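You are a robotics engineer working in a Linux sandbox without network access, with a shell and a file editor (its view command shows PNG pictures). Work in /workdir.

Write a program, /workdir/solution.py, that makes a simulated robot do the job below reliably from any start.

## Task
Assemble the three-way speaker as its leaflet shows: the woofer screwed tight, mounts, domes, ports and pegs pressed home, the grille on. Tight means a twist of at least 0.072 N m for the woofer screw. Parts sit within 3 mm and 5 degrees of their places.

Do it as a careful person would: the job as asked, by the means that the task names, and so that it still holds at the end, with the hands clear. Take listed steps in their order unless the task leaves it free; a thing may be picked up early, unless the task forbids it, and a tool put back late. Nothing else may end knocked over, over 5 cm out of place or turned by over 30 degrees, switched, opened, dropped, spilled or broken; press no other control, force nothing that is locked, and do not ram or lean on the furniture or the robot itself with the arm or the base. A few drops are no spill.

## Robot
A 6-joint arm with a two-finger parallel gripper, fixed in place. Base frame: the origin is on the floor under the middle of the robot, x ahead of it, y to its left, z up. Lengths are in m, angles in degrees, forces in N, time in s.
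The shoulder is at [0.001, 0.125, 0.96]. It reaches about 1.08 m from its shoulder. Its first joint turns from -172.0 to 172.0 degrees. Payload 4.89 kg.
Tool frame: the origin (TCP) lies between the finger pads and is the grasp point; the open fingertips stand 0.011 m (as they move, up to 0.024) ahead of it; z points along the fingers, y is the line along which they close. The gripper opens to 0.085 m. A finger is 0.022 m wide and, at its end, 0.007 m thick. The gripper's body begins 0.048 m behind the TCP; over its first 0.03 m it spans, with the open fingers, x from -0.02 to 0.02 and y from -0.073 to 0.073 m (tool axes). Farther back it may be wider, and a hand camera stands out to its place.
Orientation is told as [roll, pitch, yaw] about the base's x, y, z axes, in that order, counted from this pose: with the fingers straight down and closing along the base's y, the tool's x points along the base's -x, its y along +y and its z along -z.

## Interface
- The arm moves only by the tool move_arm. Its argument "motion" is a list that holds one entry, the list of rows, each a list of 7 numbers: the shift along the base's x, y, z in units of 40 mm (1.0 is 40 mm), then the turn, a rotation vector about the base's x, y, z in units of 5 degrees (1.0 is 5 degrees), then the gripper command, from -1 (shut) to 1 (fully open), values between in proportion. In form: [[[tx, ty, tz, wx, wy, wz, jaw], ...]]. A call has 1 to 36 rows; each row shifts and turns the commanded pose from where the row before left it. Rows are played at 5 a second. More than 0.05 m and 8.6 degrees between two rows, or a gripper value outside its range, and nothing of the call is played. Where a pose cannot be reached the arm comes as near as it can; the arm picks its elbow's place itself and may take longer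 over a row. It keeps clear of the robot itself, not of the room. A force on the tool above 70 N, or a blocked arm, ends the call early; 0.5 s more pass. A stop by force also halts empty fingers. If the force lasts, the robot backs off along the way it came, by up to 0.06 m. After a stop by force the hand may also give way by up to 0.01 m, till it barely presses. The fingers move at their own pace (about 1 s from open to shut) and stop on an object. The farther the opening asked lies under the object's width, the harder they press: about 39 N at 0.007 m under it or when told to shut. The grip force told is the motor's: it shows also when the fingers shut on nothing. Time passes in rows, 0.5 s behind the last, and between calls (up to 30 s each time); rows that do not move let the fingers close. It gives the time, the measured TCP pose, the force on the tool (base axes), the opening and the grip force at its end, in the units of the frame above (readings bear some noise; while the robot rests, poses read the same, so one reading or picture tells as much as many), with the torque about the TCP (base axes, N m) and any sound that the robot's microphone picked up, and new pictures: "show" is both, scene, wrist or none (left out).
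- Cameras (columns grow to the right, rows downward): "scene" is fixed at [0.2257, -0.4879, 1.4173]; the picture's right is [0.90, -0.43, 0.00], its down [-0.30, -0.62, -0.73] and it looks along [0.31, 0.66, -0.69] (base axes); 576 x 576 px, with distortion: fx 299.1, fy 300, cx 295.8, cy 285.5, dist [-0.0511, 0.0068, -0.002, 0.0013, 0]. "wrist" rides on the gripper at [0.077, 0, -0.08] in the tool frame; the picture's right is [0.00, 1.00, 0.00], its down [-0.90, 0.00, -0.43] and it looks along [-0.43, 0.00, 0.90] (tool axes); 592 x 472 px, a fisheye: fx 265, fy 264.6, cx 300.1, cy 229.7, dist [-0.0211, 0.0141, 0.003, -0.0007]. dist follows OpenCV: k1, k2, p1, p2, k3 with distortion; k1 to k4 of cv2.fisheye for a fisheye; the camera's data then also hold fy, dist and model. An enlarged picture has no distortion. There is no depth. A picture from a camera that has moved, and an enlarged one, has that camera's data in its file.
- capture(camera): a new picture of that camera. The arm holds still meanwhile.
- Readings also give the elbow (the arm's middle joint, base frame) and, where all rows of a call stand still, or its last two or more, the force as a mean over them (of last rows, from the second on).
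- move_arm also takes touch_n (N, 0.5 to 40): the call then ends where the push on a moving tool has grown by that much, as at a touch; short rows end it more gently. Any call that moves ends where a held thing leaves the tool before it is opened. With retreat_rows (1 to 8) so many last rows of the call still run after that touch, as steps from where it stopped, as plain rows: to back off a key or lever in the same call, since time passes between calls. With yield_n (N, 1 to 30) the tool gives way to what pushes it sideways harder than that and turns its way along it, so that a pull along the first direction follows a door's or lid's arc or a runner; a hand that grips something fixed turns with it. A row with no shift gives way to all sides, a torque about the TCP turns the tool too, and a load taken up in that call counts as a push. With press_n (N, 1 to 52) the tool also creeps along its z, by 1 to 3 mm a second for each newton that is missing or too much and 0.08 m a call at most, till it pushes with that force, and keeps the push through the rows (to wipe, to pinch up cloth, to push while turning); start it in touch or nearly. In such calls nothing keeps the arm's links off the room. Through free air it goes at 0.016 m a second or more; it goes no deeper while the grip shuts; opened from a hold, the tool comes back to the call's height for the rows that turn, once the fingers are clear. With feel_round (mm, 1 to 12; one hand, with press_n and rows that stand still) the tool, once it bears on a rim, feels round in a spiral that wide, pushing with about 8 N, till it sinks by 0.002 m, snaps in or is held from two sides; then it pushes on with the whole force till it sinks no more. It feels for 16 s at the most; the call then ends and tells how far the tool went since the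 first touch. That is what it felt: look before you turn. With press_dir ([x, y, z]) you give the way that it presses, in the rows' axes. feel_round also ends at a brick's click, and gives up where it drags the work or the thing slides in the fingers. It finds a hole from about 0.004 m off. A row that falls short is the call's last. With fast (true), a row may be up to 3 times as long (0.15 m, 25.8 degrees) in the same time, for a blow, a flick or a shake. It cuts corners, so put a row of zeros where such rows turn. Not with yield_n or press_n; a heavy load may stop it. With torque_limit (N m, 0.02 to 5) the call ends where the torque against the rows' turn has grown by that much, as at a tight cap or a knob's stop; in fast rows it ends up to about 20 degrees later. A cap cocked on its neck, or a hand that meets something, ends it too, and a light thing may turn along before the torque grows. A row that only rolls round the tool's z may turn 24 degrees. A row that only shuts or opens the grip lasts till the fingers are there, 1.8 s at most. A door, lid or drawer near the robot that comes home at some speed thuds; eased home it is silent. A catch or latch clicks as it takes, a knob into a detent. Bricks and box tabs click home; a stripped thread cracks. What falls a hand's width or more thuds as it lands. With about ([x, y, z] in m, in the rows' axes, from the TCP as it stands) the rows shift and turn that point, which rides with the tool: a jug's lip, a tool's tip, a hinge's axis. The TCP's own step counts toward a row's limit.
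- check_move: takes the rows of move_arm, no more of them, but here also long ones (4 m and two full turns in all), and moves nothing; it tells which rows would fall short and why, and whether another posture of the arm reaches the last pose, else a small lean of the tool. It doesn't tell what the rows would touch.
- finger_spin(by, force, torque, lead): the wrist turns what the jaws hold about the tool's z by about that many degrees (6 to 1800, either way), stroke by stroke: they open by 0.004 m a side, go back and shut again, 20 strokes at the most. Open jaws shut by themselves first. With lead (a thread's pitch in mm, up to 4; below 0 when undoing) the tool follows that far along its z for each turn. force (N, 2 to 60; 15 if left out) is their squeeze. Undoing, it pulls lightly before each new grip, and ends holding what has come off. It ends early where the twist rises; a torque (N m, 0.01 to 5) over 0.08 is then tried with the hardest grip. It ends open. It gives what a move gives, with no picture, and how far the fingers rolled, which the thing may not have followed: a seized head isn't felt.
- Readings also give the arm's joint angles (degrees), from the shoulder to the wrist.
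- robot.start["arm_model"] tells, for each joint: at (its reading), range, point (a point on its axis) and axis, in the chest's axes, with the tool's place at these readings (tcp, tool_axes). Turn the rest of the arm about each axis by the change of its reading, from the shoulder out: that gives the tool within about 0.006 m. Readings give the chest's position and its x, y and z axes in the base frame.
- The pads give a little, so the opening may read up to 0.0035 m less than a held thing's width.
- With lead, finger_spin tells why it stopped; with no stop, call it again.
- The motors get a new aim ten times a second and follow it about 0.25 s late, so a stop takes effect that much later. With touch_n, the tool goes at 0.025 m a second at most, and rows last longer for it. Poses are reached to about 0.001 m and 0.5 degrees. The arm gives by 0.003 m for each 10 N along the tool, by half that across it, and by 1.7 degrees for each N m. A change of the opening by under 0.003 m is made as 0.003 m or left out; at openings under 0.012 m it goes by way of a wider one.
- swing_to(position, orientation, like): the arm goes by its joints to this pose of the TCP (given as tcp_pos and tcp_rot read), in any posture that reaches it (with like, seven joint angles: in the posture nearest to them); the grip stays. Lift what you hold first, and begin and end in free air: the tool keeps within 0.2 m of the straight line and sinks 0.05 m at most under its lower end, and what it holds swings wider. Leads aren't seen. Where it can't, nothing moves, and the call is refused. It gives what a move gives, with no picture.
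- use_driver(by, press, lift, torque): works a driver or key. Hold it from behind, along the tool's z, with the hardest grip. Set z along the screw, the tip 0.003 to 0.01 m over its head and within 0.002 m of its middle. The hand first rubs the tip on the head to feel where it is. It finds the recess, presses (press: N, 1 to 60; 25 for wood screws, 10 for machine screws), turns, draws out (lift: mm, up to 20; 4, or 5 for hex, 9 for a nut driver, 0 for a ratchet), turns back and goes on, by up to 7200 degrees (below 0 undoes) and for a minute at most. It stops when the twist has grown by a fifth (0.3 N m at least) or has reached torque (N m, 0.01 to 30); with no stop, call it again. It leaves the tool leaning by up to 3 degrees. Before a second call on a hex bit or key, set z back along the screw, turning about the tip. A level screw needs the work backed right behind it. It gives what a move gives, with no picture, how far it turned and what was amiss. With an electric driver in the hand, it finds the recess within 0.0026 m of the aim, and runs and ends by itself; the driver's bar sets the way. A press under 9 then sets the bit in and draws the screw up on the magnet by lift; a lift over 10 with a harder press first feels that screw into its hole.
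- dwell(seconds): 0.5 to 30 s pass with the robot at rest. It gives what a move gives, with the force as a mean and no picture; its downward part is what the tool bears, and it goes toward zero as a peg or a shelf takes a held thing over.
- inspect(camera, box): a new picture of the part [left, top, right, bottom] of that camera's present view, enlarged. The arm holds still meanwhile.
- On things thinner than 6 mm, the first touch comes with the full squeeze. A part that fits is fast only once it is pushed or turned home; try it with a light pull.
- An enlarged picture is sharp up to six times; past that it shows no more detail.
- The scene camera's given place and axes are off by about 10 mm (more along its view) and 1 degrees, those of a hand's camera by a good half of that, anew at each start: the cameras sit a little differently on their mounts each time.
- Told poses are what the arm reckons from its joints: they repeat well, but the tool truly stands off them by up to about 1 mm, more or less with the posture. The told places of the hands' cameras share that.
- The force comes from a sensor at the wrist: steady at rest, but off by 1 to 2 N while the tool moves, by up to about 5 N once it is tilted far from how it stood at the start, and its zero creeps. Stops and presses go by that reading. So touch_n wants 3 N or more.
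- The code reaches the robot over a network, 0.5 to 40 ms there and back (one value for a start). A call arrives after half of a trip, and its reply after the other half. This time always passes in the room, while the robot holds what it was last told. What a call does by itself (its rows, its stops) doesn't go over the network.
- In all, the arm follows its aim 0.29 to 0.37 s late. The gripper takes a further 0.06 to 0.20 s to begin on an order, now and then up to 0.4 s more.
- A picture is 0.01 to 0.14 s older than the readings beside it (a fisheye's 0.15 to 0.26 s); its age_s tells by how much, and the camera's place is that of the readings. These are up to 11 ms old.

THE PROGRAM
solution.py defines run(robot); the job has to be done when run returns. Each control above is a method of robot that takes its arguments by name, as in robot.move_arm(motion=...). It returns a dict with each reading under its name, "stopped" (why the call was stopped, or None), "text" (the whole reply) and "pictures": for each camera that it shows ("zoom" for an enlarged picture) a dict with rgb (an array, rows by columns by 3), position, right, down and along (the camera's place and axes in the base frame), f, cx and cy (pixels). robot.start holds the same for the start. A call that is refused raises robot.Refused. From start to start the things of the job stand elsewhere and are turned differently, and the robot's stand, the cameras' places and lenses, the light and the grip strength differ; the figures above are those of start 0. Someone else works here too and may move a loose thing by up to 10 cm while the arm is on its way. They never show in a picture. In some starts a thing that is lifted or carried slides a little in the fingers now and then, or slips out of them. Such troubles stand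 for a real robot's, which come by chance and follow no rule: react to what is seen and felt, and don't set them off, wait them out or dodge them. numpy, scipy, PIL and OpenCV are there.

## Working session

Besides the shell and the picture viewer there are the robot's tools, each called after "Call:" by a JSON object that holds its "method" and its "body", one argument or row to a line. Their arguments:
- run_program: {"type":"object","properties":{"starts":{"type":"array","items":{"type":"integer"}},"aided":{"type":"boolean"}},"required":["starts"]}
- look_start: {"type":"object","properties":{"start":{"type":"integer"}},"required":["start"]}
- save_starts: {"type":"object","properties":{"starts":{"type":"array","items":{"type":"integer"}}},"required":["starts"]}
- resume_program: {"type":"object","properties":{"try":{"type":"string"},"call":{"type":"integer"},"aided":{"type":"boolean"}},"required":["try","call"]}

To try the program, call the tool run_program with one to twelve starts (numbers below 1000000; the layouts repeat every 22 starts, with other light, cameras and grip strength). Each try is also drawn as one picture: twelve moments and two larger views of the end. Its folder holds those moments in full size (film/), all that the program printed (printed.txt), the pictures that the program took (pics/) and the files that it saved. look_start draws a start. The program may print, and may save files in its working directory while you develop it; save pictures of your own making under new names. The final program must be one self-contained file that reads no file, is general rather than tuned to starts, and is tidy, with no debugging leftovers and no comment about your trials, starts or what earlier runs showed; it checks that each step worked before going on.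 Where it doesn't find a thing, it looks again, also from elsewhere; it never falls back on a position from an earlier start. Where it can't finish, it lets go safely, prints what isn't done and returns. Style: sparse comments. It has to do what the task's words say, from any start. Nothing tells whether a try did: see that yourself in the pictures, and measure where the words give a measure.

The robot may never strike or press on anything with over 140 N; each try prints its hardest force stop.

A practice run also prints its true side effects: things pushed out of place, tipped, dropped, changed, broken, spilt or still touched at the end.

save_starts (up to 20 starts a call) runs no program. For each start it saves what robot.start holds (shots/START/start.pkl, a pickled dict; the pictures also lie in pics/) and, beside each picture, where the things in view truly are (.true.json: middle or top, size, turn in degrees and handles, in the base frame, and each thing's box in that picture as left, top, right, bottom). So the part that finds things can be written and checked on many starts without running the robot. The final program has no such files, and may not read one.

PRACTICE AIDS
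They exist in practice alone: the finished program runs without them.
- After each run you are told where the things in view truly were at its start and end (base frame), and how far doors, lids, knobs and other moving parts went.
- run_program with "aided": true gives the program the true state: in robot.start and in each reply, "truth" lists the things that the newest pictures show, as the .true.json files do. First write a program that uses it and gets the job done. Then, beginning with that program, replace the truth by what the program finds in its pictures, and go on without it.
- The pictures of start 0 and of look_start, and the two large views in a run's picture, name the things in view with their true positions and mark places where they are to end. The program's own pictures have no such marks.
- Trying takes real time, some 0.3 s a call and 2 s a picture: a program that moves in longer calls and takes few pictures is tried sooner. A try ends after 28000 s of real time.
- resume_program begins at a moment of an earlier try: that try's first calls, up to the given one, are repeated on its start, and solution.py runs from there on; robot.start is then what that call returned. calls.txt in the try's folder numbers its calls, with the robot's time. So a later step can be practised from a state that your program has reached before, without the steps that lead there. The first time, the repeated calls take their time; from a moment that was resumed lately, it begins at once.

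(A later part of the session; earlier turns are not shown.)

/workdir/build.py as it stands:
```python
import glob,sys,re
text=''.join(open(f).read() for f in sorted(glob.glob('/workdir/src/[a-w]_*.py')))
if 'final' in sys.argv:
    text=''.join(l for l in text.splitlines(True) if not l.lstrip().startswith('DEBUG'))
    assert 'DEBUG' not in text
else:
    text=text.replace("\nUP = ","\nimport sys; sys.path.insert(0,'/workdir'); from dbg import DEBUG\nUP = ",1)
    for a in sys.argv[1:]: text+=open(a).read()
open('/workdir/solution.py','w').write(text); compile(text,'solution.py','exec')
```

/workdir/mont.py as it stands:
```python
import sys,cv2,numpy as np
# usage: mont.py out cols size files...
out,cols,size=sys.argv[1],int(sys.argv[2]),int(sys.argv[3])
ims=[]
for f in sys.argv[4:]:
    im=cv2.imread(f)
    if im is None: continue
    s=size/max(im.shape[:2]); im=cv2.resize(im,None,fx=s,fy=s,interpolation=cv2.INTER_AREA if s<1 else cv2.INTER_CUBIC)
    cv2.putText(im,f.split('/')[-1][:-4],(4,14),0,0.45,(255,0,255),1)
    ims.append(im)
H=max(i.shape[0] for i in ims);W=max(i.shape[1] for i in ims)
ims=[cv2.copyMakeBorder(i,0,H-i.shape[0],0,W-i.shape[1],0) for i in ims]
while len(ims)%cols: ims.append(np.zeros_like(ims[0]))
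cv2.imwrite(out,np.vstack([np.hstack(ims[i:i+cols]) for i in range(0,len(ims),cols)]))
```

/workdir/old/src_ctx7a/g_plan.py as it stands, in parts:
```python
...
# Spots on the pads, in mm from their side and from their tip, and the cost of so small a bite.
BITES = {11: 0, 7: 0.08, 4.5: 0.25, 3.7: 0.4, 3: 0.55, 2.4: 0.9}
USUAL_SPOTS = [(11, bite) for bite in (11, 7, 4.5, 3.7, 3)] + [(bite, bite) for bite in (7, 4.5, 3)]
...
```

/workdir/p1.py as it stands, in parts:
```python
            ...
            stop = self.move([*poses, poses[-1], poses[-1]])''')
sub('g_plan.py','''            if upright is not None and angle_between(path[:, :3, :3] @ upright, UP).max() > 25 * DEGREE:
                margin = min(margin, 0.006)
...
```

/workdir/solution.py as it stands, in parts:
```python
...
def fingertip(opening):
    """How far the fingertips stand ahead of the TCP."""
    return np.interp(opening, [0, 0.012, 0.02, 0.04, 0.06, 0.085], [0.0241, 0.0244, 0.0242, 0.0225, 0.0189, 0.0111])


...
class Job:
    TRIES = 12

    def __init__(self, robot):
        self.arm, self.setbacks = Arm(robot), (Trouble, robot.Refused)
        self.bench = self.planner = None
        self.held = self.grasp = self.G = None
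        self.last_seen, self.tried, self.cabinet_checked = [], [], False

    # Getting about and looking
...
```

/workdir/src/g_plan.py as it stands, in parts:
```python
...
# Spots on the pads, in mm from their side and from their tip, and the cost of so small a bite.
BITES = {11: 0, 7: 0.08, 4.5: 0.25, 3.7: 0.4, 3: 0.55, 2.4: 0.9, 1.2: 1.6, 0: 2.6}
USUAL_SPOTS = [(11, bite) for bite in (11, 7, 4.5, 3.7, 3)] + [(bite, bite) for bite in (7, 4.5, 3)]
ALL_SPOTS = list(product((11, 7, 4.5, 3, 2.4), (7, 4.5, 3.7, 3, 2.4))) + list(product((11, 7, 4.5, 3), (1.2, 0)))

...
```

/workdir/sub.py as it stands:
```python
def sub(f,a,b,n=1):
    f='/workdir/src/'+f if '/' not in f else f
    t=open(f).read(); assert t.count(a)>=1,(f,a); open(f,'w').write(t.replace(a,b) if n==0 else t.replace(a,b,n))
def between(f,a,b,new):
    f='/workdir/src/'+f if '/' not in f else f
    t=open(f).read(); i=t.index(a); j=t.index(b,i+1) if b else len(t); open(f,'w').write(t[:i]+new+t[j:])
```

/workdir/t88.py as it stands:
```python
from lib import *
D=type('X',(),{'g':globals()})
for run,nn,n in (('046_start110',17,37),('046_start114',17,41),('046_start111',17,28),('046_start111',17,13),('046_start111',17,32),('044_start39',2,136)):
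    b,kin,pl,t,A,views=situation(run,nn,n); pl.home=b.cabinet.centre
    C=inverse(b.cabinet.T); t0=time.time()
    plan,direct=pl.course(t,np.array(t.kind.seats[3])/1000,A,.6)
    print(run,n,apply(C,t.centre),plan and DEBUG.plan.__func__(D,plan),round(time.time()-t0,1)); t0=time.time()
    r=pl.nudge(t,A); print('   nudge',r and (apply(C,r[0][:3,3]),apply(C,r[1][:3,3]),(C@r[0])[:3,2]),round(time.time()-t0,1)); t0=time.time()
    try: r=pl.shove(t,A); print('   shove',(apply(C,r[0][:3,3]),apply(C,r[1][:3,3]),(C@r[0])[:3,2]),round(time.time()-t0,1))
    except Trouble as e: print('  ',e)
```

```bash
cd /workdir; export OMP_NUM_THREADS=1 OPENBLAS_NUM_THREADS=1; python3 resume.py 046_start110 16 :1
```

```text
['204 479.6 s move_arm', '205 479.6 s inspect', '206 479.7 s inspect'] 479.6
```

Call:
{"method": "resume_program", "body": {
  "try": "046_start110",
  "call": 206
}}

```text
start 110: the program ran to its end; ended at 593 s after 38 calls; force stops 0; side effects: none; picture: runs/047_start110/film.png
truly, at the start (base frame, m): three-way cabinet middle [0.761, 0.528, 0.758], turned 45.0 degrees; square woofer middle [0.876, 0.364, 0.753], turned -53.0 degrees; slatted grille middle [0.513, 0.739, 0.725], turned -26.0 degrees; woofer screw middle [0.667, 0.192, 0.723], turned 125.0 degrees; woofer screw middle [0.789, 0.311, 0.723], turned -38.0 degrees; woofer screw middle [0.706, 0.343, 0.723], turned -33.0 degrees; midrange mount middle [0.521, 0.38, 0.74], turned -158.0 degrees; dome midrange middle [0.834, 0.237, 0.739], turned -73.0 degrees; tweeter mount middle [0.692, 0.255, 0.735], turned -67.0 degrees; dome tweeter middle [0.788, 0.08, 0.734], turned 165.0 degrees; bass port middle [0.604, 0.266, 0.736], turned 62.0 degrees; bass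 port middle [0.947, 0.056, 0.736], turned -11.0 degrees; grille peg middle [0.539, 0.661, 0.737], turned 7.0 degrees; grille peg middle [0.575, 0.703, 0.736], turned 64.0 degrees; grille peg middle [0.598, 0.727, 0.737], turned 115.0 degrees; grille peg middle [0.485, 0.648, 0.732], turned -92.0 degrees
truly, at the end (base frame, m): three-way cabinet middle [0.761, 0.528, 0.758], turned 45.0 degrees; square woofer middle [0.717, 0.484, 0.785], turned -45.0 degrees; slatted grille middle [0.513, 0.739, 0.725], turned -26.0 degrees; woofer screw middle [0.717, 0.536, 0.799], turned 121.0 degrees; woofer screw middle [0.769, 0.484, 0.799], turned -63.0 degrees; midrange mount middle [0.521, 0.38, 0.74], turned -158.0 degrees; dome midrange middle [0.834, 0.237, 0.739], turned -73.0 degrees; tweeter mount middle [0.692, 0.255, 0.735], turned -67.0 degrees; dome tweeter middle [0.788, 0.08, 0.734], turned 165.0 degrees; bass port middle [0.604, 0.266, 0.736], turned 62.0 degrees; bass port middle [0.947, 0.056, 0.736], turned -11.0 degrees; grille peg middle [0.539, 0.661, 0.737], turned 7.0 degrees; grille peg middle [0.575, 0.703, 0.736], turned 64.0 degrees; grille peg middle [0.598, 0.727, 0.737], turned 115.0 degrees; grille peg middle [0.485, 0.648, 0.732], turned -92.0 degrees; leaflet middle [0.959, 0.692, 0.853], turned -45.0 degrees
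the screw could not be taken where it was; trying again
The speaker is assembled.
```

```bash
cd /workdir; W=220 ./lg 047_start110 0 9999
```

```text
480.7 ===== screw 4 set in
480.7 plan screw direct False cost 3.97/5.31 grasp 3.08 w 21/32 lean 15>0 r 0.72>0.73 z 722.9
498.4 #1 examine screw q 0.43 d [1.9 3.07 0. ] rot [-0. -0. 6.64]
507.5 #2 examine screw q 0.31 d [-1.95 -2.78 0. ] rot [-0. -0. -6.77]
512.0 #3 examine screw q 0.37 d [-0.13 0.23 0. ] rot [-0. -0. 0.16]
512.0 TROUBLE the screw could not be taken where it was
512.0 plan screw direct False cost 4.03/5.65 grasp 3.08 w 21/32 lean 15>0 r 0.72>0.73 z 722.9
537.7 #4 examine screw q 0.45 d [0.15 -0.07 0. ] rot [-0. -0. -0.51]
544.5 grip screw width 0.004 miss [-0.26 0.2 0.47] left 0 air 0.6812
556.4 plan screw direct True cost 2.44/3.60 grasp 1.10 w 9/20 lean 60>23 r 0.73>0.86 z 791.6
567.7 #5 examine screw q 0.36 d [7.56 -4.29 0. ] rot [-0. -0. 2.]
567.7 plan screw direct True cost 1.80/4.04 grasp 1.10 w 9/20 lean 52>30 r 0.73>0.86 z 793.6
569.9 #6 examine screw q 0.33 d [0.03 0.05 0. ] rot [-0. 0. -0.02]
576.0 grip screw width 0.0088 miss [-0.56 0.29 0.63] left 0 air 0.9336
583.3 #7 regauge screw q 0.63 d [-0.15 -0.22 -0.14] rot [0.06 0.02 0.01]
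583.3 #8 regauge screw q 0.62 d [-0.29 -0.11 -0.25] rot [1.53 1.26 0. ]
583.3 #9 regauge screw q 0.69 d [-0.66 0.2 -0.18] rot [3.47 3.47 -0. ]
586.6 insert screw depth 5.414 of 5.5 off [-0.11 -0.04 0.09] [-0.1, -0.2, -1.7]
589.2 #12 sight screw q 0.89 d [0.07 -0.05 0.32] rot [0.23 1.47 0. ] rise 4.83 astray 0.12 tilt [0.88 -1.2 ]
```

View /workdir/runs/047_start110/film.png

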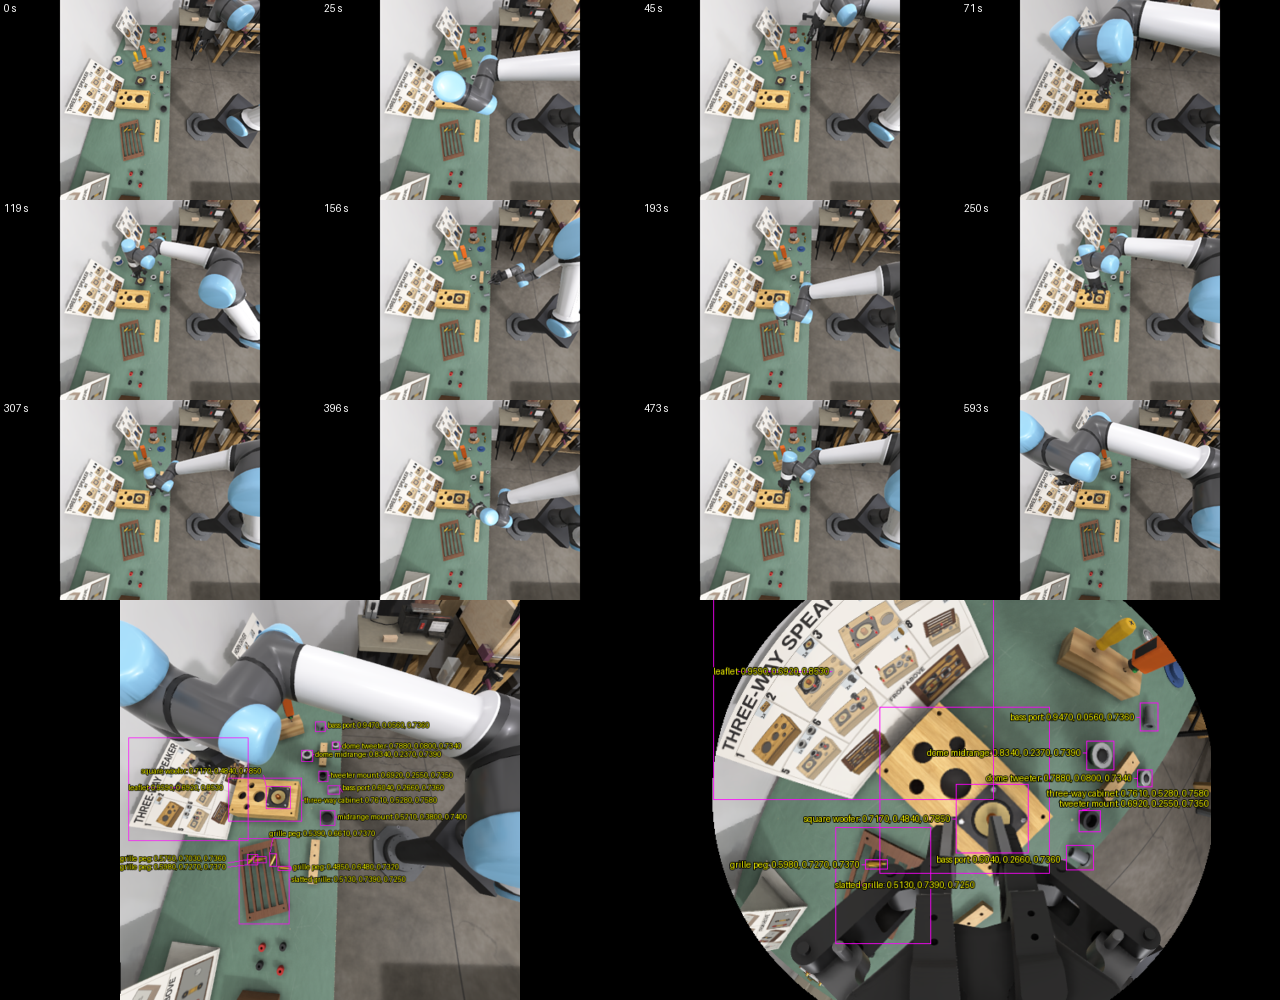

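```bash
cd /workdir; export OMP_NUM_THREADS=1 OPENBLAS_NUM_THREADS=1; python3 resume.py 046_start111 16 :1
```

```text
['304 812.3 s move_arm', '305 812.3 s inspect', '306 812.4 s inspect'] 812.3
```

Call:
{"method": "resume_program", "body": {
  "try": "046_start111",
  "call": 306
}}

```text
start 111: the program ran to its end; ended at 2567 s after 675 calls; force stops 0; side effects: none; picture: runs/048_start111/film.png
truly, at the start (base frame, m): three-way cabinet middle [0.752, 0.473, 0.758], turned 137.0 degrees; square woofer middle [1.019, 0.371, 0.753], turned 147.0 degrees; slatted grille middle [0.511, 0.683, 0.725], turned -41.0 degrees; midrange mount middle [0.548, 0.387, 0.74], turned 99.0 degrees; dome midrange middle [0.946, 0.244, 0.739], turned -128.0 degrees; tweeter mount middle [0.663, 0.355, 0.735], turned -49.0 degrees; dome tweeter middle [0.875, 0.086, 0.734], turned -113.0 degrees; bass port middle [0.619, 0.242, 0.736], turned 142.0 degrees; bass port middle [0.848, 0.285, 0.736], turned 117.0 degrees; grille peg middle [0.516, 0.679, 0.737], turned -155.0 degrees; grille peg middle [0.584, 0.704, 0.737], turned -146.0 degrees; grille peg middle [0.615, 0.392, 0.727], turned -149.0 degrees; grille peg middle [0.651, 0.291, 0.727], turned 68.0 degrees; screw block middle [0.788, 0.166, 0.73], turned -45.0 degrees
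truly, at the end (base frame, m): three-way cabinet middle [0.751, 0.474, 0.758], turned 137.0 degrees; square woofer middle [0.797, 0.432, 0.785], turned 137.0 degrees; slatted grille middle [0.511, 0.683, 0.725], turned -41.0 degrees; woofer screw middle [0.777, 0.434, 0.799], turned -131.0 degrees; midrange mount middle [0.548, 0.387, 0.74], turned 99.0 degrees; dome midrange middle [0.946, 0.244, 0.739], turned -128.0 degrees; tweeter mount middle [0.663, 0.355, 0.735], turned -49.0 degrees; dome tweeter middle [0.875, 0.086, 0.734], turned -113.0 degrees; bass port middle [0.619, 0.242, 0.736], turned 142.0 degrees; bass port middle [0.848, 0.285, 0.736], turned 117.0 degrees; grille peg middle [0.516, 0.679, 0.737], turned -155.0 degrees; grille peg middle [0.584, 0.704, 0.737], turned -146.0 degrees; grille peg middle [0.615, 0.392, 0.727], turned -149.0 degrees; grille peg middle [0.651, 0.291, 0.727], turned 68.0 degrees; leaflet middle [0.895, 0.7, 0.853], turned -36.0 degrees; screw block middle [0.788, 0.166, 0.73], turned -45.0 degrees
truly, parts that move: way bar (green end pushed in: it drives in; red: o slides from -5 (shut) to 5 (open) mm: 5 at the start, 5 to 5 on the way, 5 at the end; electric cross screwdriver shaft turns from 0 (shut) to 360 (open) degrees: 0 at the start, 0 to 0 on the way, 0 at the end
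the screw was not gripped; trying again
the screw is not where it was; trying again
the screw cannot be got at; trying again
no loose screw was found; trying again
the screw was not gripped; trying again
the screw was not gripped; trying again
the screw was not gripped; trying again
the screw was not gripped; trying again
no loose screw was found
Not done: screw 4 set in
```

```bash
cd /workdir; W=200 ./lg 048_start111 0 9999 | head -120
```

```text
813.4 ===== screw 4 set in
826.8 #1 anyhow screw q 0.29 d [0. 0. 0.] rot [0. 0. 0.] axis [0.01 0.15 0.99] at [-99.32 38.6 79.71] evidence 0.2132462 mat 0
855.9 #2 anyhow screw q 0.32 d [0. 0. 0.] rot [0. 0. 0.] axis [-0.4 -0.45 0.8 ] at [283.76 -40.96 14.5 ] evidence 0.24387798 mat 0.3038
882.5 #3 anyhow screw q 0.23 d [0. 0. 0.] rot [0. 0. 0.] axis [0.16 -0.01 -0.99] at [72.85 187.99 16.24] evidence 0.17180829 mat 0.3434
898.4 #4 anyhow screw q 0.27 d [0. 0. 0.] rot [0. 0. 0.] axis [-0.9 -0.41 -0.14] at [-224.03 86.18 7.46] evidence 0.1648366 mat 0.5047
922.2 #5 anyhow screw q 0.07 d [0. 0. 0.] rot [0. 0. 0.] axis [0.06 0.25 -0.97] at [413.91 -2.75 9.75] evidence 0.15281045 mat 0.6744
957.7 #6 anyhow screw q 0.44 d [0. 0. 0.] rot [0. 0. 0.] axis [0.34 -0.22 0.91] at [302.1 25.41 10.91] evidence 0.16047929 mat 0.5275
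972.5 #7 anyhow screw q 0.21 d [0. 0. 0.] rot [0. 0. 0.] axis [0.74 -0.67 0.05] at [411.21 -5.81 11.11] evidence 0.18113288 mat 1
1007.6 #8 anyhow screw q 0.21 d [0. 0. 0.] rot [0. 0. 0.] axis [0.31 -0.13 0.94] at [584.4 65.89 11.3 ] evidence 0.88644886 mat 0.5895
1027.0 #9 anyhow screw q 0.81 d [0. 0. 0.] rot [0. 0. 0.] axis [-0.98 -0.12 0.14] at [-45.51 13.34 79.66] evidence 0.45904142 mat 1
1027.0 plan screw direct False cost 4.57/5.60 grasp 2.60 w 9/20 lean 0>0 r 0.85>0.74 z 722.5
1056.8 #10 examine screw q 0.68 d [0.04 -0.02 -0.23] rot [-0.75 6.13 0.35]
1063.0 grip screw width 0 miss [-0.23 0.1 0.11] left 0 air 79.78
1067.2 TROUBLE the screw was not gripped
1090.1 #11 anyhow screw q 0.26 d [0. 0. 0.] rot [0. 0. 0.] axis [0.86 -0.48 -0.14] at [-5.6 -174.82 10.19] evidence 0.93407404 mat 0.3125
1115.3 #12 anyhow screw q 0.26 d [0. 0. 0.] rot [0. 0. 0.] axis [-0.8 0.59 -0.03] at [-78.34 -181.41 11.74] evidence 0.8885403 mat 0.4373
1133.0 #13 anyhow screw q 0.34 d [0. 0. 0.] rot [0. 0. 0.] axis [0.05 0.2 -0.98] at [-125.53 68.27 81.8 ] evidence 0.24348584 mat 0.1233
1156.2 #14 anyhow screw q 0.34 d [0. 0. 0.] rot [0. 0. 0.] axis [-0.1 -0.04 -0.99] at [-81.72 251.18 10.97] evidence 0.15167755 mat 0.6218
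1166.3 #15 examine screw q 0.45 d [-0. 0.04 0. ] rot [0. 0. 0.]
1169.3 #16 examine screw q 0.14 d [4.02 1.6 0. ] rot [0. 0. -0.]
1169.3 TROUBLE the screw is not where it was
1184.5 #17 anyhow screw q 0.51 d [0. 0. 0.] rot [0. 0. 0.] axis [0.77 -0.61 0.16] at [-70.2 271.03 13.84] evidence 0.20779957 mat 0.375
1201.6 #18 examine screw q 0.52 d [0.14 0.03 0. ] rot [0. 0. 0.06]
1205.1 #19 examine screw q 0.68 d [3.43 -2.73 0. ] rot [0. 0. -1.74]
1205.1 nudge None
1205.1 TROUBLE the screw cannot be got at
1227.4 #20 anyhow screw q 0.3 d [0. 0. 0.] rot [0. 0. 0.] axis [-0.4 0.21 -0.89] at [65.24 196.68 10.13] evidence 0.4233987 mat 0.4968
1245.0 #21 anyhow screw q 0.31 d [0. 0. 0.] rot [0. 0. 0.] axis [0.04 0.35 -0.94] at [-56.93 221.2 13.32] evidence 0.2943355 mat 0.8125
1259.1 #22 anyhow screw q 0.19 d [0. 0. 0.] rot [0. 0. 0.] axis [0.12 -0.04 -0.99] at [-43.57 187.43 9.09] evidence 0.14897603 mat 0.8125
1276.3 #23 anyhow screw q 0.13 d [0. 0. 0.] rot [0. 0. 0.] axis [0.33 -0. 0.94] at [-50.58 216.23 12.54] evidence 0.16183007 mat 0.5749
1322.5 #24 anyhow screw q 0.3 d [0. 0. 0.] rot [0. 0. 0.] axis [-0.03 0.04 1. ] at [-24.64 37.83 79.38] evidence 0.23132896 mat 0
1361.8 #25 anyhow screw q 0.31 d [0. 0. 0.] rot [0. 0. 0.] axis [0.3 -0.17 0.94] at [301.56 23.48 15.78] evidence 0.26008713 mat 0.5
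1393.6 #26 anyhow screw q 0.29 d [0. 0. 0.] rot [0. 0. 0.] axis [0.01 -0.02 1. ] at [-98.33 38.01 79.35] evidence 0.23167756 mat 0
1410.6 #27 anyhow screw q 0.37 d [0. 0. 0.] rot [0. 0. 0.] axis [0.46 -0.75 0.47] at [-74.94 271.77 14.76] evidence 0.21603484 mat 0.375
1424.7 #28 anyhow screw q 0.4 d [0. 0. 0.] rot [0. 0. 0.] axis [0.62 -0.71 0.33] at [-73.45 272.09 15.71] evidence 0.19586056 mat 0.3767
1440.0 #29 anyhow screw q 0.22 d [0. 0. 0.] rot [0. 0. 0.] axis [-0.03 0.01 1. ] at [-84.58 272.25 8.25] evidence 0.16758169 mat 0.5938
1455.5 #30 anyhow screw q 0.21 d [0. 0. 0.] rot [0. 0. 0.] axis [0.16 0.26 -0.95] at [-79.65 273.05 12.12] evidence 0.12466232 mat 0.4686
1470.2 #31 anyhow screw q 0.36 d [0. 0. 0.] rot [0. 0. 0.] axis [0.2 0.4 -0.89] at [-115.07 303.84 13.12] evidence 0.49803922 mat 0.375
1485.2 #32 anyhow screw q 0.26 d [0. 0. 0.] rot [0. 0. 0.] axis [0.19 0.42 -0.89] at [-130.88 305.01 9.64] evidence 0.42056644 mat 0.3125
1485.2 TROUBLE no loose screw was found
1521.7 #33 anyhow screw q 0.33 d [0. 0. 0.] rot [0. 0. 0.] axis [0. 0. 1.] at [-222.17 74.69 10.3 ] evidence 0.20871459 mat 0.4999
1590.7 #34 anyhow screw q 0.23 d [0. 0. 0.] rot [0. 0. 0.] axis [0.48 0.6 -0.64] at [644.32 -7.72 11.5 ] evidence 0.8922004 mat 0.5355
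1613.3 #35 anyhow screw q 0.73 d [0. 0. 0.] rot [0. 0. 0.] axis [-0.98 -0.13 0.14] at [-47.82 14.44 79.66] evidence 0.52557737 mat 1
1613.3 plan screw direct False cost 4.79/5.76 grasp 2.98 w 9/20 lean 8>8 r 0.85>0.74 z 722.5
1642.4 #36 examine screw q 0.65 d [0.07 0.16 -0.14] rot [0.09 -0.72 -0.27]
1649.0 grip screw width 0 miss [0.52 -0.19 0.07] left 0 air 79.41
1651.8 TROUBLE the screw was not gripped
1665.8 #37 anyhow screw q 0.29 d [0. 0. 0.] rot [0. 0. 0.] axis [-0.13 0.18 -0.98] at [-127.13 -64.65 81.78] evidence 0.2406536 mat 0.2364
1687.1 #38 anyhow screw q 0.24 d [0. 0. 0.] rot [0. 0. 0.] axis [0.82 -0.2 -0.54] at [105.96 -162.63 9.13] evidence 0.871939 mat 0.3338
1712.3 #39 anyhow screw q 0.35 d [0. 0. 0.] rot [0. 0. 0.] axis [0.81 -0.58 -0.05] at [104.75 -161.89 8.6 ] evidence 0.9045316 mat 0.4375
1756.5 #40 anyhow screw q 0.21 d [0. 0. 0.] rot [0. 0. 0.] axis [-0.31 0.71 -0.63] at [87.05 227.04 9.94] evidence 0.39673203 mat 0.4494
1779.3 #41 anyhow screw q 0.21 d [0. 0. 0.] rot [0. 0. 0.] axis [0.75 -0.66 -0. ] at [260. -4.98 11.58] evidence 0.19385622 mat 1
1835.9 #42 anyhow screw q 0.24 d [0. 0. 0.] rot [0. 0. 0.] axis [-0.71 -0.71 0.06] at [-137.08 75.77 75.72] evidence 0.25346407 mat 0.3438
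1852.4 #43 anyhow screw q 0.31 d [0. 0. 0.] rot [0. 0. 0.] axis [0.11 -0.02 0.99] at [-23.7 38.16 79.44] evidence 0.1871024 mat 0
1869.1 #44 anyhow screw q 0.25 d [0. 0. 0.] rot [0. 0. 0.] axis [-0.77 -0.62 -0.18] at [-28.42 -2.69 80.27] evidence 0.29328975 mat 1
1884.9 #45 anyhow screw q 0.58 d [0. 0. 0.] rot [0. 0. 0.] axis [0.98 -0.16 0.14] at [-28.78 20.77 79.66] evidence 0.3213072 mat 1
1884.9 plan screw direct False cost 5.47/6.11 grasp 2.90 w 9/20 lean 0>0 r 0.82>0.74 z 722.5
1911.5 #46 examine screw q 0.37 d [0.42 -1.04 -0.26] rot [0.11 0.67 0.92]
1917.7 grip screw width 0 miss [-0.4 0.1 -0.01] left 0 air 80.08
1922.2 TROUBLE the screw was not gripped
1940.3 #47 anyhow screw q 0.28 d [0. 0. 0.] rot [0. 0. 0.] axis [0.83 -0.56 -0.03] at [-81.62 -187.21 17.77] evidence 0.53830063 mat 0
1964.1 #48 anyhow screw q 0.32 d [0. 0. 0.] rot [0. 0. 0.] axis [-0.81 0.59 0.01] at [27.31 -170.05 10.94] evidence 0.8740305 mat 0.4375
1980.2 #49 anyhow screw q 0.61 d [0. 0. 0.] rot [0. 0. 0.] axis [-0.98 0.14 0.14] at [-43.98 10.64 79.66] evidence 0.55764705 mat 1
1980.2 plan screw direct False cost 5.80/6.31 grasp 2.90 w 9/20 lean 15>15 r 0.85>0.74 z 722.5
2012.0 #50 examine screw q 0.73 d [-0.14 -0.06 0.2 ] rot [0.51 3.57 -0.83]
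2018.2 grip screw width 0 miss [0.38 0.24 -0.15] left 0 air 77.57
2021.4 TROUBLE the screw was not gripped
2042.9 #51 anyhow screw q 0.35 d [0. 0. 0.] rot [0. 0. 0.] axis [0.73 -0.67 0.14] at [90.59 -165.51 3.91] evidence 0.72688454 mat 0.375
2063.7 #52 anyhow screw q 0.27 d [0. 0. 0.] rot [0. 0. 0.] axis [0.99 -0.02 -0.16] at [132.11 -61.14 75.97] evidence 0.3541612 mat 0.7188
2084.8 #53 anyhow screw q 0.14 d [0. 0. 0.] rot [0. 0. 0.] axis [0.17 -0.37 -0.91] at [143.26 36.84 13.22] evidence 0.32845318 mat 0.4062
2122.5 #54 anyhow screw q 0.33 d [0. 0. 0.] rot [0. 0. 0.] axis [0.21 -0.61 0.77] at [-26.25 135.5 22.28] evidence 0.20187363 mat 0.3886
2151.1 #55 anyhow screw q 0.3 d [0. 0. 0.] rot [0. 0. 0.] axis [-0.63 -0.75 0.2 ] at [-18.88 156.5 10.33] evidence 0.17376906 mat 0.1562
2172.7 #56 anyhow screw q 0.19 d [0. 0. 0.] rot [0. 0. 0.] axis [-0. -0. 1.] at [372.33 21.67 20.3 ] evidence 0.45015252 mat 0.7423
2188.5 #57 anyhow screw q 0.2 d [0. 0. 0.] rot [0. 0. 0.] axis [-0.75 0.66 0. ] at [250.52 53.25 10.08] evidence 0.14387798 mat 1
2242.8 #58 anyhow screw q 0.51 d [0. 0. 0.] rot [0. 0. 0.] axis [-0.97 0.19 0.14] at [-44.39 13.15 79.66] evidence 0.4383878 mat 1
2242.8 plan screw direct False cost 6.06/6.40 grasp 2.90 w 9/20 lean 0>0 r 0.84>0.74 z 722.5
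2277.7 #59 examine screw q 0.69 d [0.04 0.19 0.28] rot [0.6 3.1 0.42]
2283.8 grip screw width 0 miss [0.11 0.49 -0.05] left 0 air 80.5
2288.3 TROUBLE the screw was not gripped
2306.3 #60 anyhow screw q 0.21 d [0. 0. 0.] rot [0. 0. 0.] axis [0.5 0.81 0.31] at [141.44 63.14 6.44] evidence 0.18300654 mat 0.4688
2321.5 #61 anyhow screw q 0.25 d [0. 0. 0.] rot [0. 0. 0.] axis [-0.68 -0.73 -0.09] at [110.33 75.47 76.18] evidence 0.40932462 mat 0.625
2338.0 #62 anyhow screw q 0.14 d [0. 0. 0.] rot [0. 0. 0.] axis [-0.56 0.52 0.65] at [117.35 22.74 89.04] evidence 0.49803922 mat 1
2388.3 #63 anyhow screw q 0.31 d [0. 0. 0.] rot [0. 0. 0.] axis [0. -0.17 -0.99] at [306.89 22.26 15.79] evidence 0.16047929 mat 0.445
2443.0 #64 anyhow screw q 0.28 d [0. 0. 0.] rot [0. 0. 0.] axis [-0.11 0.1 0.99] at [-99.49 37.95 79.89] evidence 0.2501525 mat 0
2461.8 #65 anyhow screw q 0.27 d [0. 0. 0.] rot [0. 0. 0.] axis [0.04 -0.02 1. ] at [-98.15 -36.2 79.42] evidence 0.15063182 mat 0
2478.3 #66 anyhow screw q 0.2 d [0. 0. 0.] rot [0. 0. 0.] axis [-0.74 0.68 -0. ] at [99.25 83.32 76.54] evidence 0.16570808 mat 0.5311
2495.9 #67 anyhow screw q 0.31 d [0. 0. 0.] rot [0. 0. 0.] axis [0.01 -0.01 1. ] at [-98.04 37.57 79.67] evidence 0.23071896 mat 0
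2521.2 #68 anyhow screw q 0.3 d [0. 0. 0.] rot [0. 0. 0.] axis [0.81 -0.59 0.01] at [-34.52 -181.49 18.38] evidence 0.5488889 mat 0
2539.0 #69 anyhow screw q 0.2 d [0. 0. 0.] rot [0. 0. 0.] axis [0.74 -0.68 0.01] at [76.49 83.24 75.25] evidence 0.43498912 mat 0.4375
2555.2 #70 anyhow screw q 0.21 d [0. 0. 0.] rot [0. 0. 0.] axis [-0.73 0.68 -0.08] at [61.46 -0.11 84.68] evidence 0.49803922 mat 1
2555.2 TROUBLE no loose screw was found
```

```bash
cd /workdir; grep -n "class Woofer" -A32 src/b_shapes.py; ls runs/048_start111 | head -30; ls runs/048_start111/pics | wc -l; cat dbg.py | head -70
```

```text
149:class Woofer(Shape):
150-    middle, radius, width, height, symmetry = UP * 0.035, 0.065, 0.093, 0.066, 4
151-    SEAT, FACE = 0.0435, 0.0475
152-    HOLES = np.array([(0.037 * sx, 0.037 * sy, 0.0475) for sx, sy in CORNERS])
153-
154-    def __init__(self):
155-        self.body = Lathe((0, 0), (30, 0), (30, 20), (37, 43.5), (30, 43.5), (10, 38), (10, 57), (8.7, 61.5), (5, 65),
156-                          (0, 66))
157-        self.frame = Board((94, 94, 4), [(37 * sx, 37 * sy, 2.75) for sx, sy in CORNERS] + [(0, 0, 30.2)], rounding=11)
158-
159-    def distance(self, points):
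160-        return np.minimum(self.frame.distance(points - UP * self.SEAT), self.body.distance(points))
161-
162-    def outline(self, eye):
163-        points, tangents = self.frame.outline(eye - UP * self.SEAT)
164-        keep = self.unhidden(points + UP * self.SEAT, eye) & ((points[:, 2] > 0) | (norm(points) > 0.04))
165-        return points[keep] + UP * self.SEAT, tangents[keep]
166-
167-
168-class Group(Shape):
169-    """Shapes that move as one, each with its pose in the frame of the first."""
170-
171-    def __init__(self, members):
172-        self.members, self.middle, self.radius = members, members[0][0].middle, members[0][0].radius
173-
174-    def outline(self, eye):
175-        outlines = [(shape.outline(apply(inverse(T), eye)), T) for shape, T in self.members]
176-        return joined((apply(T, points), tangents @ T[:3, :3].T) for (points, tangents), T in outlines)
calls.txt
f001.jpg
f001.pkl
f002.jpg
f002.pkl
f003.jpg
f003.pkl
f004.jpg
f004.pkl
f005.jpg
f005.pkl
f006.jpg
f006.pkl
f007.jpg
f007.pkl
f008.jpg
f008.pkl
f009.jpg
f009.pkl
f010.jpg
f010.pkl
f011.jpg
f011.pkl
f012.jpg
f012.pkl
f013.jpg
f013.pkl
f014.jpg
f014.pkl
f015.jpg
716
import pickle,time,math
import numpy as np, cv2
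np.set_printoptions(precision=2,suppress=True,linewidth=200)
class Debug:
    "Development log; the build leaves every line that calls it out of the final program."
    def __init__(s): s.g=None; s.job=None; s.n=0; s.t0=time.time(); s.log=None; s.calls=0; s.quiet=True; s.pics=[]; s.later=0
    def __call__(s,*a):
        if s.quiet: return
        t=s.job.arm.reply['time'] if s.job else 0
        s.log.write(f'{t:6.1f} {time.time()-s.t0:5.0f} '+' '.join(f'{x:.4g}' if isinstance(x,float) else str(x) for x in a)+'\n'); s.log.flush()
    def detail(s,*a): s('   cand',*[(np.round(x*1000) if isinstance(x,np.ndarray) else float(x) if not isinstance(x,str) else x) for x in a])
    def begin(s,job):
        s.job=job; s.quiet=False; s.log=open('log.txt','w'); s.g=job.survey.__globals__
        if 'arm_model' in job.arm.robot.start: pickle.dump(job.arm.robot.start,open('start.pkl','wb'))
    def later_look(s,job,thing):
        if thing.kind.name=='peg': s('peg after snap'); job.sight(thing)
    def keep(s,picture,arm): pass
    def move(s,arm,chain,guards):
        if s.quiet: return
        r=arm.reply
        with open('moves.pkl','ab') as f: pickle.dump(dict(t=r['time'],chain=chain,T=arm.T,stop=r['stopped'],guards=guards,F=r['ft_force'],M=r['moment'],q=r['joint angles'],w=r['grip_width']),f)
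        if r['stopped'] or r.get('heard') or any('reach' in k for k in r): s('   move',guards,'|',(r['stopped'] or '').split(';')[0].replace('the force on the tool changed by as much as was asked','touch'),'|',r.get('heard') or '',*[k for k in r if 'reach' in k],'F',r['ft_force'],'err',(arm.T-chain[-1])[:3,3]*1000)
    def fit(s,what,thing,T,q,views,*more,shape=None):
        if s.quiet: return
        g=s.g; s.n+=1; sh=shape or thing.kind.shape
        s(f'   #{s.n}',what,thing.kind.name,'q',round(float(q),2),'d',(g['apply'](T,sh.middle)-thing.centre)*1000,'rot',np.degrees(g['rotvec_of'](T[:3,:3]@thing.T[:3,:3].T)),*more)
        ims=[]
        for v in views:
            im=v.rgb[...,::-1].copy(); im[v.clear==0]//=2
            P,_=sh.outline(g['apply'](g['inverse'](T),v.eye))
            for u in v.project(g['apply'](T,P)): cv2.circle(im,(int(u[0]*8),int(u[1]*8)),8,(255,0,255),-1,cv2.LINE_AA,3)
            ims.append(cv2.resize(im,None,fx=592/im.shape[0],fy=592/im.shape[0]))
        im=np.hstack(ims); cv2.putText(im,f'{s.n} {what} {thing.kind.name} {q:.2f}',(4,22),0,.7,(0,0,255),2); cv2.imwrite(f'f{s.n:03d}.jpg',im)
        pickle.dump(dict(what=what,kind=thing.kind.name,T0=thing.T,T=T,q=q,tool=s.job.arm.T,width=s.job.arm.width,lens=(views[0].lens.tint,views[0].lens.correction,views[0].lens.gain),
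            things=[(t.kind.name,t.T,t.seat is not None) for t in s.job.bench.things if t is not thing],
            views=[(cv2.imencode('.png',v.rgb)[1],v.told,v.focal,v.centre,v.fisheye,np.packbits(v.clear)) for v in views]),open(f'f{s.n:03d}.pkl','wb')) if what!='register' or q<.7 else None
    def plan(s,plan):
        g=s.g; (grasp,c,start),total,end=plan; lean=lambda T:round(math.degrees(g['angle_between']((T@grasp.G)[:3,2],-g['UP'])))
        R=grasp.G[:3,:3]; spot=R.T@(np.array([0,0,0.])-grasp.G[:3,3])
        return f"cost {c:.2f}/{total:.2f} grasp {grasp.cost:.2f} w {grasp.width*1000:.0f}/{grasp.opening*1000:.0f} lean {lean(start)}>{lean(end)} r {np.hypot(start[0,3]-.06,start[1,3]):.2f}>{np.hypot(end[0,3]-.06,end[1,3]):.2f} z {end[2,3]*1000:.1f}"
    def checkpoint(s,job,steps):
        b=job.bench
        pickle.dump(dict(things=[(t.kind.name,t.T,t.seat) for t in b.things],frame=b.frame,depth=b.depth,top=b.top,bits=np.packbits(b.filled),shape=b.filled.shape,
            lens=(job.arm.lens.tint,job.arm.lens.correction,job.arm.lens.gain),mount=job.arm.lens.mount,biases=job.arm.biases,opening=job.arm.opening,left=len(steps)+s.later,time=job.arm.reply['time']),open(f'state{len(steps)+s.later:02d}.pkl','wb'))
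        import resource; s('checkpoint',len(steps)+s.later,'cpu',round(time.process_time()),'MB',resource.getrusage(0).ru_maxrss//1024)
DEBUG=Debug()
```

```bash
cd /workdir; python3 mont.py v/m.jpg 1 1500 runs/048_start111/f009.jpg runs/048_start111/f010.jpg; python3 - <<'E'
import cv2,numpy as np
a=cv2.imread('/workdir/runs/048_start111/f009.jpg');b=cv2.imread('/workdir/runs/048_start111/f010.jpg')
w=max(a.shape[1],b.shape[1])
p=lambda x:np.pad(x,((0,0),(0,w-x.shape[1]),(0,0)))
cv2.imwrite('/workdir/v/m.jpg',cv2.resize(np.vstack([p(a),p(b)]),None,fx=.75,fy=.75))
E
```

```text
(no output)
```

View /workdir/v/m.jpg

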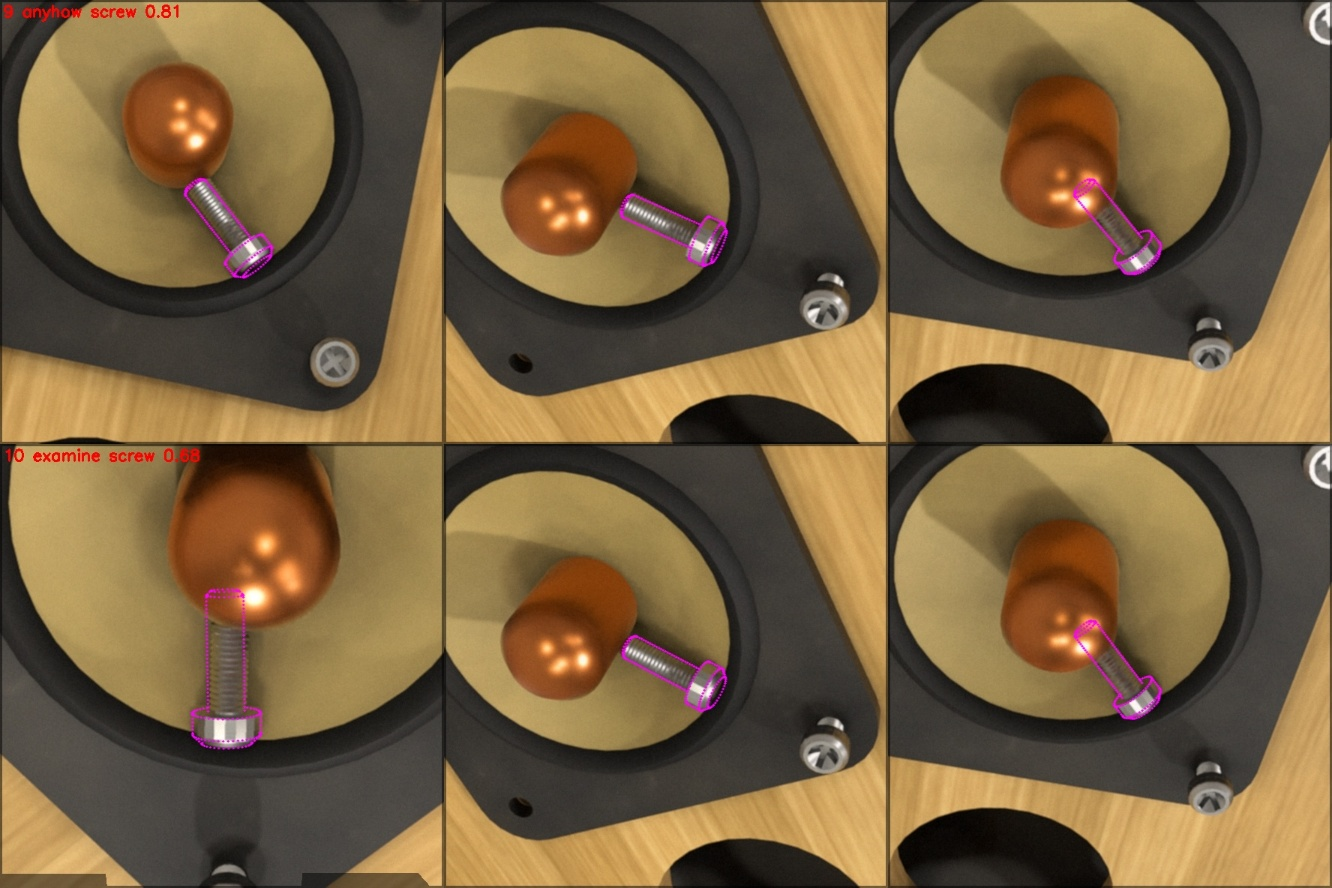

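```bash
cd /workdir; export OMP_NUM_THREADS=1 OPENBLAS_NUM_THREADS=1; cp -r src old/src_ctx8a
python3 - <<'E'
from sub import *
sub('g_plan.py',', 2.4: 0.9, 1.2: 1.6, 0: 2.6}',', 2.4: 0.9}')
sub('g_plan.py',' + list(product((11, 7, 4.5, 3), (1.2, 0)))','')
E
diff old/src_ctx7a/g_plan.py src/g_plan.py | head -60; timeout 500 python3 t88.py
```

```text
5a6
> NUDGE = 0.035
79c80
<         bite = np.minimum(PAD_WIDTH / 2 - np.abs(x), fingertip(width) - z).min(1)
---
>         bite = np.minimum(PAD_WIDTH / 2 - np.abs(x), fingertip(width) + 0.0012 - z).min(1)
93c94
<         self.kinematics, self.bench = kinematics, bench
---
>         self.kinematics, self.bench, self.home = kinematics, bench, bench.cabinet.centre
232a234,261
>     def graspable(self, thing, here, cost):
>         picks = self.picks(thing, here, awkward=True)
>         return bool(picks) and picks[0][1] < cost
> 
>     def nudge(self, thing, here):
>         """The tool poses between which the shut fingers slide the cabinet a little way off a thing, or None."""
>         bench, cabinet, before = self.bench, self.bench.cabinet, self.bench.cabinet.T
>         if thing.centre[2] > cabinet.centre[2] or cabinet.distance(thing.skin).min() > 0.05:
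>             return None
>         fitted = [other for other in bench.things if other.seat is not None or other is cabinet]
>         G = np.array([pad_on(np.zeros(3), tilted(tilt * DEGREE), 0.0) for tilt in (0, 20, -20, 40, -40)])
>         points, radii = hand_balls(0.0)
>         for cost, way in product((2.2, 4), heading(SPINS[::6]) @ before[:3, :3].T):
>             rear = cabinet.centre + way * (((cabinet.skin - cabinet.centre) @ way).min() - 0.028) + UP * 0.02
>             starts = (spun(SPINS, rear)[:, None] @ G).reshape(-1, 4, 4)
>             slacks = (cabinet.distance(apply(starts, points)) - radii).min(1)
>             ends, costs = shifted(starts, np.outer(slacks + NUDGE, way)), self.prices(starts, [0.0])
>             track = cabinet.skin + way * np.linspace(0.012, NUDGE + 0.005, 3)[:, None, None]
>             room = bench.clearance(track, 0.0, [*fitted, thing]).min()
>             bench.move_cabinet(shifted(before, way * (NUDGE + 0.003)))
>             costs += self.prices(ends, [0.0]) + self.effort(here, starts)
>             helps = (room > 0.003 and norm(cabinet.centre - self.home) < NUDGE + 0.01 and np.isfinite(costs.min())
>                      and self.graspable(thing, here, cost))
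>             bench.move_cabinet(before)
>             if helps:
>                 return starts[costs.argmin()], ends[costs.argmin()]
>         return None
> 
235c264
<         bench, options = self.bench, []
---
>         bench, options, skin = self.bench, [], thing.skin[::5]
238,241c267,268
<         heights = bench.top + 0.0012 - lowest_point(G, 0.0)
<         G = shifted(G, UP * heights[:, None])[heights < min(thing.centre[2], bench.top + 0.007) - 0.0005]
<         tightest = min(bench.clearance(thing.skin, 0.0, [thing]), 0) - 0.0005
<         offside = 2 * ramp(np.abs(inverse(G)[:, 0, 3]), 0.004, 0.012)
---
>         G = shifted(G, np.outer(bench.top + 0.0012 - lowest_point(G, 0.0), UP))
>         tightest = min(bench.clearance(skin, 0.0, [thing]), 0) - 0.0005
244c271
<             track = thing.skin + way * np.linspace(0.005, length, 6)[:, None, None]
---
>             track = skin + way * np.linspace(0.005, length, 6)[:, None, None]
247c274
<                 rear = ((thing.centre - thing.skin) @ way).max() + 0.014
---
>                 rear = ((thing.centre - skin) @ way).max() + 0.014
249a277,278
046_start110 37 [-0.1496  0.0491  0.0037] None 1.9
   nudge (array([-0.    ,  0.108 ,  0.0821]), array([-0.    ,  0.0606,  0.0821]), array([ 0.,  0., -1.])) 2.1
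   shove (array([-0.1621,  0.0199,  0.0264]), array([-0.1619,  0.0899,  0.0264]), array([ 0.1045, -0.0002, -0.9945])) 4.8
046_start114 41 [-0.1158 -0.1097  0.004 ] None 0.6
   nudge None 4.8
   the screw cannot be got at
046_start111 28 [-0.047   0.0143  0.0791] None 9.1
   nudge None 0.0
   the screw cannot be got at
046_start111 13 [-0.0467  0.0137  0.0797] None 9.1
   nudge None 0.0
   the screw cannot be got at
046_start111 32 [-0.0457  0.0136  0.0788] None 8.1
   nudge None 0.0
   the screw cannot be got at
044_start39 136 [ 0.0428 -0.0898  0.0073] None 2.8
   nudge (array([ 0.    , -0.108 ,  0.0821]), array([ 0.    , -0.0606,  0.0821]), array([ 0.,  0., -1.])) 2.9
   shove (array([ 0.0002, -0.1026,  0.0266]), array([ 0.0702, -0.1021,  0.0266]), array([-0.0007,  0.1045, -0.9945])) 6.6
```

```bash
cd /workdir; export OMP_NUM_THREADS=1 OPENBLAS_NUM_THREADS=1
python3 - <<'E'
from sub import *
sub('g_plan.py','fingertip(width) + 0.0012 - z','fingertip(width) - z')
E
python3 resume.py 046_start110 16 :1; sed -i 's/TRIES = 12/TRIES = 6/' solution.py
```

```text
['204 479.6 s move_arm', '205 479.6 s inspect', '206 479.7 s inspect'] 479.6
```

Call:
{"method": "resume_program", "body": {
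  "try": "046_start110",
  "call": 206
}}

```text
start 110: the program ran to its end; ended at 601 s after 53 calls; force stops 0; side effects: none; picture: runs/049_start110/film.png
truly, at the start (base frame, m): three-way cabinet middle [0.761, 0.528, 0.758], turned 45.0 degrees; square woofer middle [0.876, 0.364, 0.753], turned -53.0 degrees; slatted grille middle [0.513, 0.739, 0.725], turned -26.0 degrees; woofer screw middle [0.667, 0.192, 0.723], turned 125.0 degrees; woofer screw middle [0.789, 0.311, 0.723], turned -38.0 degrees; woofer screw middle [0.706, 0.343, 0.723], turned -33.0 degrees; midrange mount middle [0.521, 0.38, 0.74], turned -158.0 degrees; dome midrange middle [0.834, 0.237, 0.739], turned -73.0 degrees; tweeter mount middle [0.692, 0.255, 0.735], turned -67.0 degrees; dome tweeter middle [0.788, 0.08, 0.734], turned 165.0 degrees; bass port middle [0.604, 0.266, 0.736], turned 62.0 degrees; bass port middle [0.947, 0.056, 0.736], turned -11.0 degrees; grille peg middle [0.539, 0.661, 0.737], turned 7.0 degrees; grille peg middle [0.575, 0.703, 0.736], turned 64.0 degrees; grille peg middle [0.598, 0.727, 0.737], turned 115.0 degrees; grille peg middle [0.485, 0.648, 0.732], turned -92.0 degrees
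truly, at the end (base frame, m): three-way cabinet middle [0.78, 0.505, 0.758], turned 42.0 degrees; square woofer middle [0.735, 0.463, 0.785], turned -48.0 degrees; slatted grille middle [0.513, 0.739, 0.725], turned -26.0 degrees; woofer screw middle [0.737, 0.515, 0.799], turned 118.0 degrees; woofer screw middle [0.787, 0.46, 0.799], turned -93.0 degrees; midrange mount middle [0.521, 0.38, 0.74], turned -158.0 degrees; dome midrange middle [0.834, 0.237, 0.739], turned -73.0 degrees; tweeter mount middle [0.692, 0.255, 0.735], turned -67.0 degrees; dome tweeter middle [0.788, 0.08, 0.734], turned 165.0 degrees; bass port middle [0.604, 0.266, 0.736], turned 62.0 degrees; bass port middle [0.947, 0.056, 0.736], turned -11.0 degrees; grille peg middle [0.539, 0.661, 0.737], turned 7.0 degrees; grille peg middle [0.575, 0.703, 0.736], turned 64.0 degrees; grille peg middle [0.598, 0.727, 0.737], turned 115.0 degrees; grille peg middle [0.485, 0.648, 0.732], turned -92.0 degrees; leaflet middle [0.959, 0.692, 0.853], turned -45.0 degrees
the screw could not be taken where it was; trying again
the screw could not be taken where it was; trying again
The speaker is assembled.
```

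```bash
cd /workdir; W=220 ./lg 049_start110 0 9999;  grep "move {'touch" runs/049_start110/log.txt | cut -c1-200 | head
```

```text
480.7 ===== screw 4 set in
487.2 #1 examine screw q 0.47 d [-0.15 0.14 0. ] rot [0. -0. -0.65]
491.9 #2 examine screw q 0.45 d [0.48 0.45 0. ] rot [-0. -0. 1.93]
491.9 nudge [0.03 -0.03 0. ]
516.2 nudged [0.02 -0.02 0. ]
516.2 TROUBLE the screw could not be taken where it was
521.1 #3 examine screw q 0.41 d [0.02 -0.04 0. ] rot [0. -0. 0.11]
524.9 #4 examine screw q 0.4 d [0. 0. 0.] rot [-0. 0. 0.1]
524.9 nudge None
549.8 TROUBLE the screw could not be taken where it was
564.4 #5 anyhow screw q 0.61 d [0. 0. 0.] rot [0. 0. 0.] axis [-0.83 0.55 0.14] at [-148.78 95.81 3.49] evidence 0.4386928 mat 1
564.4 plan screw direct True cost 1.95/4.20 grasp 1.10 w 9/20 lean 52>30 r 0.73>0.86 z 793.8
578.5 #6 examine screw q 0.5 d [0.67 0.31 0. ] rot [-0. 0. 1.75]
584.8 grip screw width 0.0088 miss [-0.08 0.1 0.56] left 0 air 0.4981
592.0 #7 regauge screw q 0.69 d [0.1 0.61 0.85] rot [0.29 -0.36 -0.01]
592.0 #8 regauge screw q 0.7 d [-0.61 0.05 -0.09] rot [2.62 2.79 0.04]
592.0 #9 regauge screw q 0.82 d [-0.34 0.99 -0.02] rot [5.8 4.6 -0.05]
595.3 insert screw depth 5.678 of 5.5 off [-0.33 1.14 -0.18] [-0.5, 1.0, -0.9]
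597.7 #12 sight screw q 0.87 d [0.06 -0.07 0.35] rot [0.72 1.43 -0. ] rise 4.86 astray 0.12 tilt [0.57 -1.49]
```

```bash
cd /workdir; python3 build.py; grep -c "_travel" solution.py
```

```text
0
```

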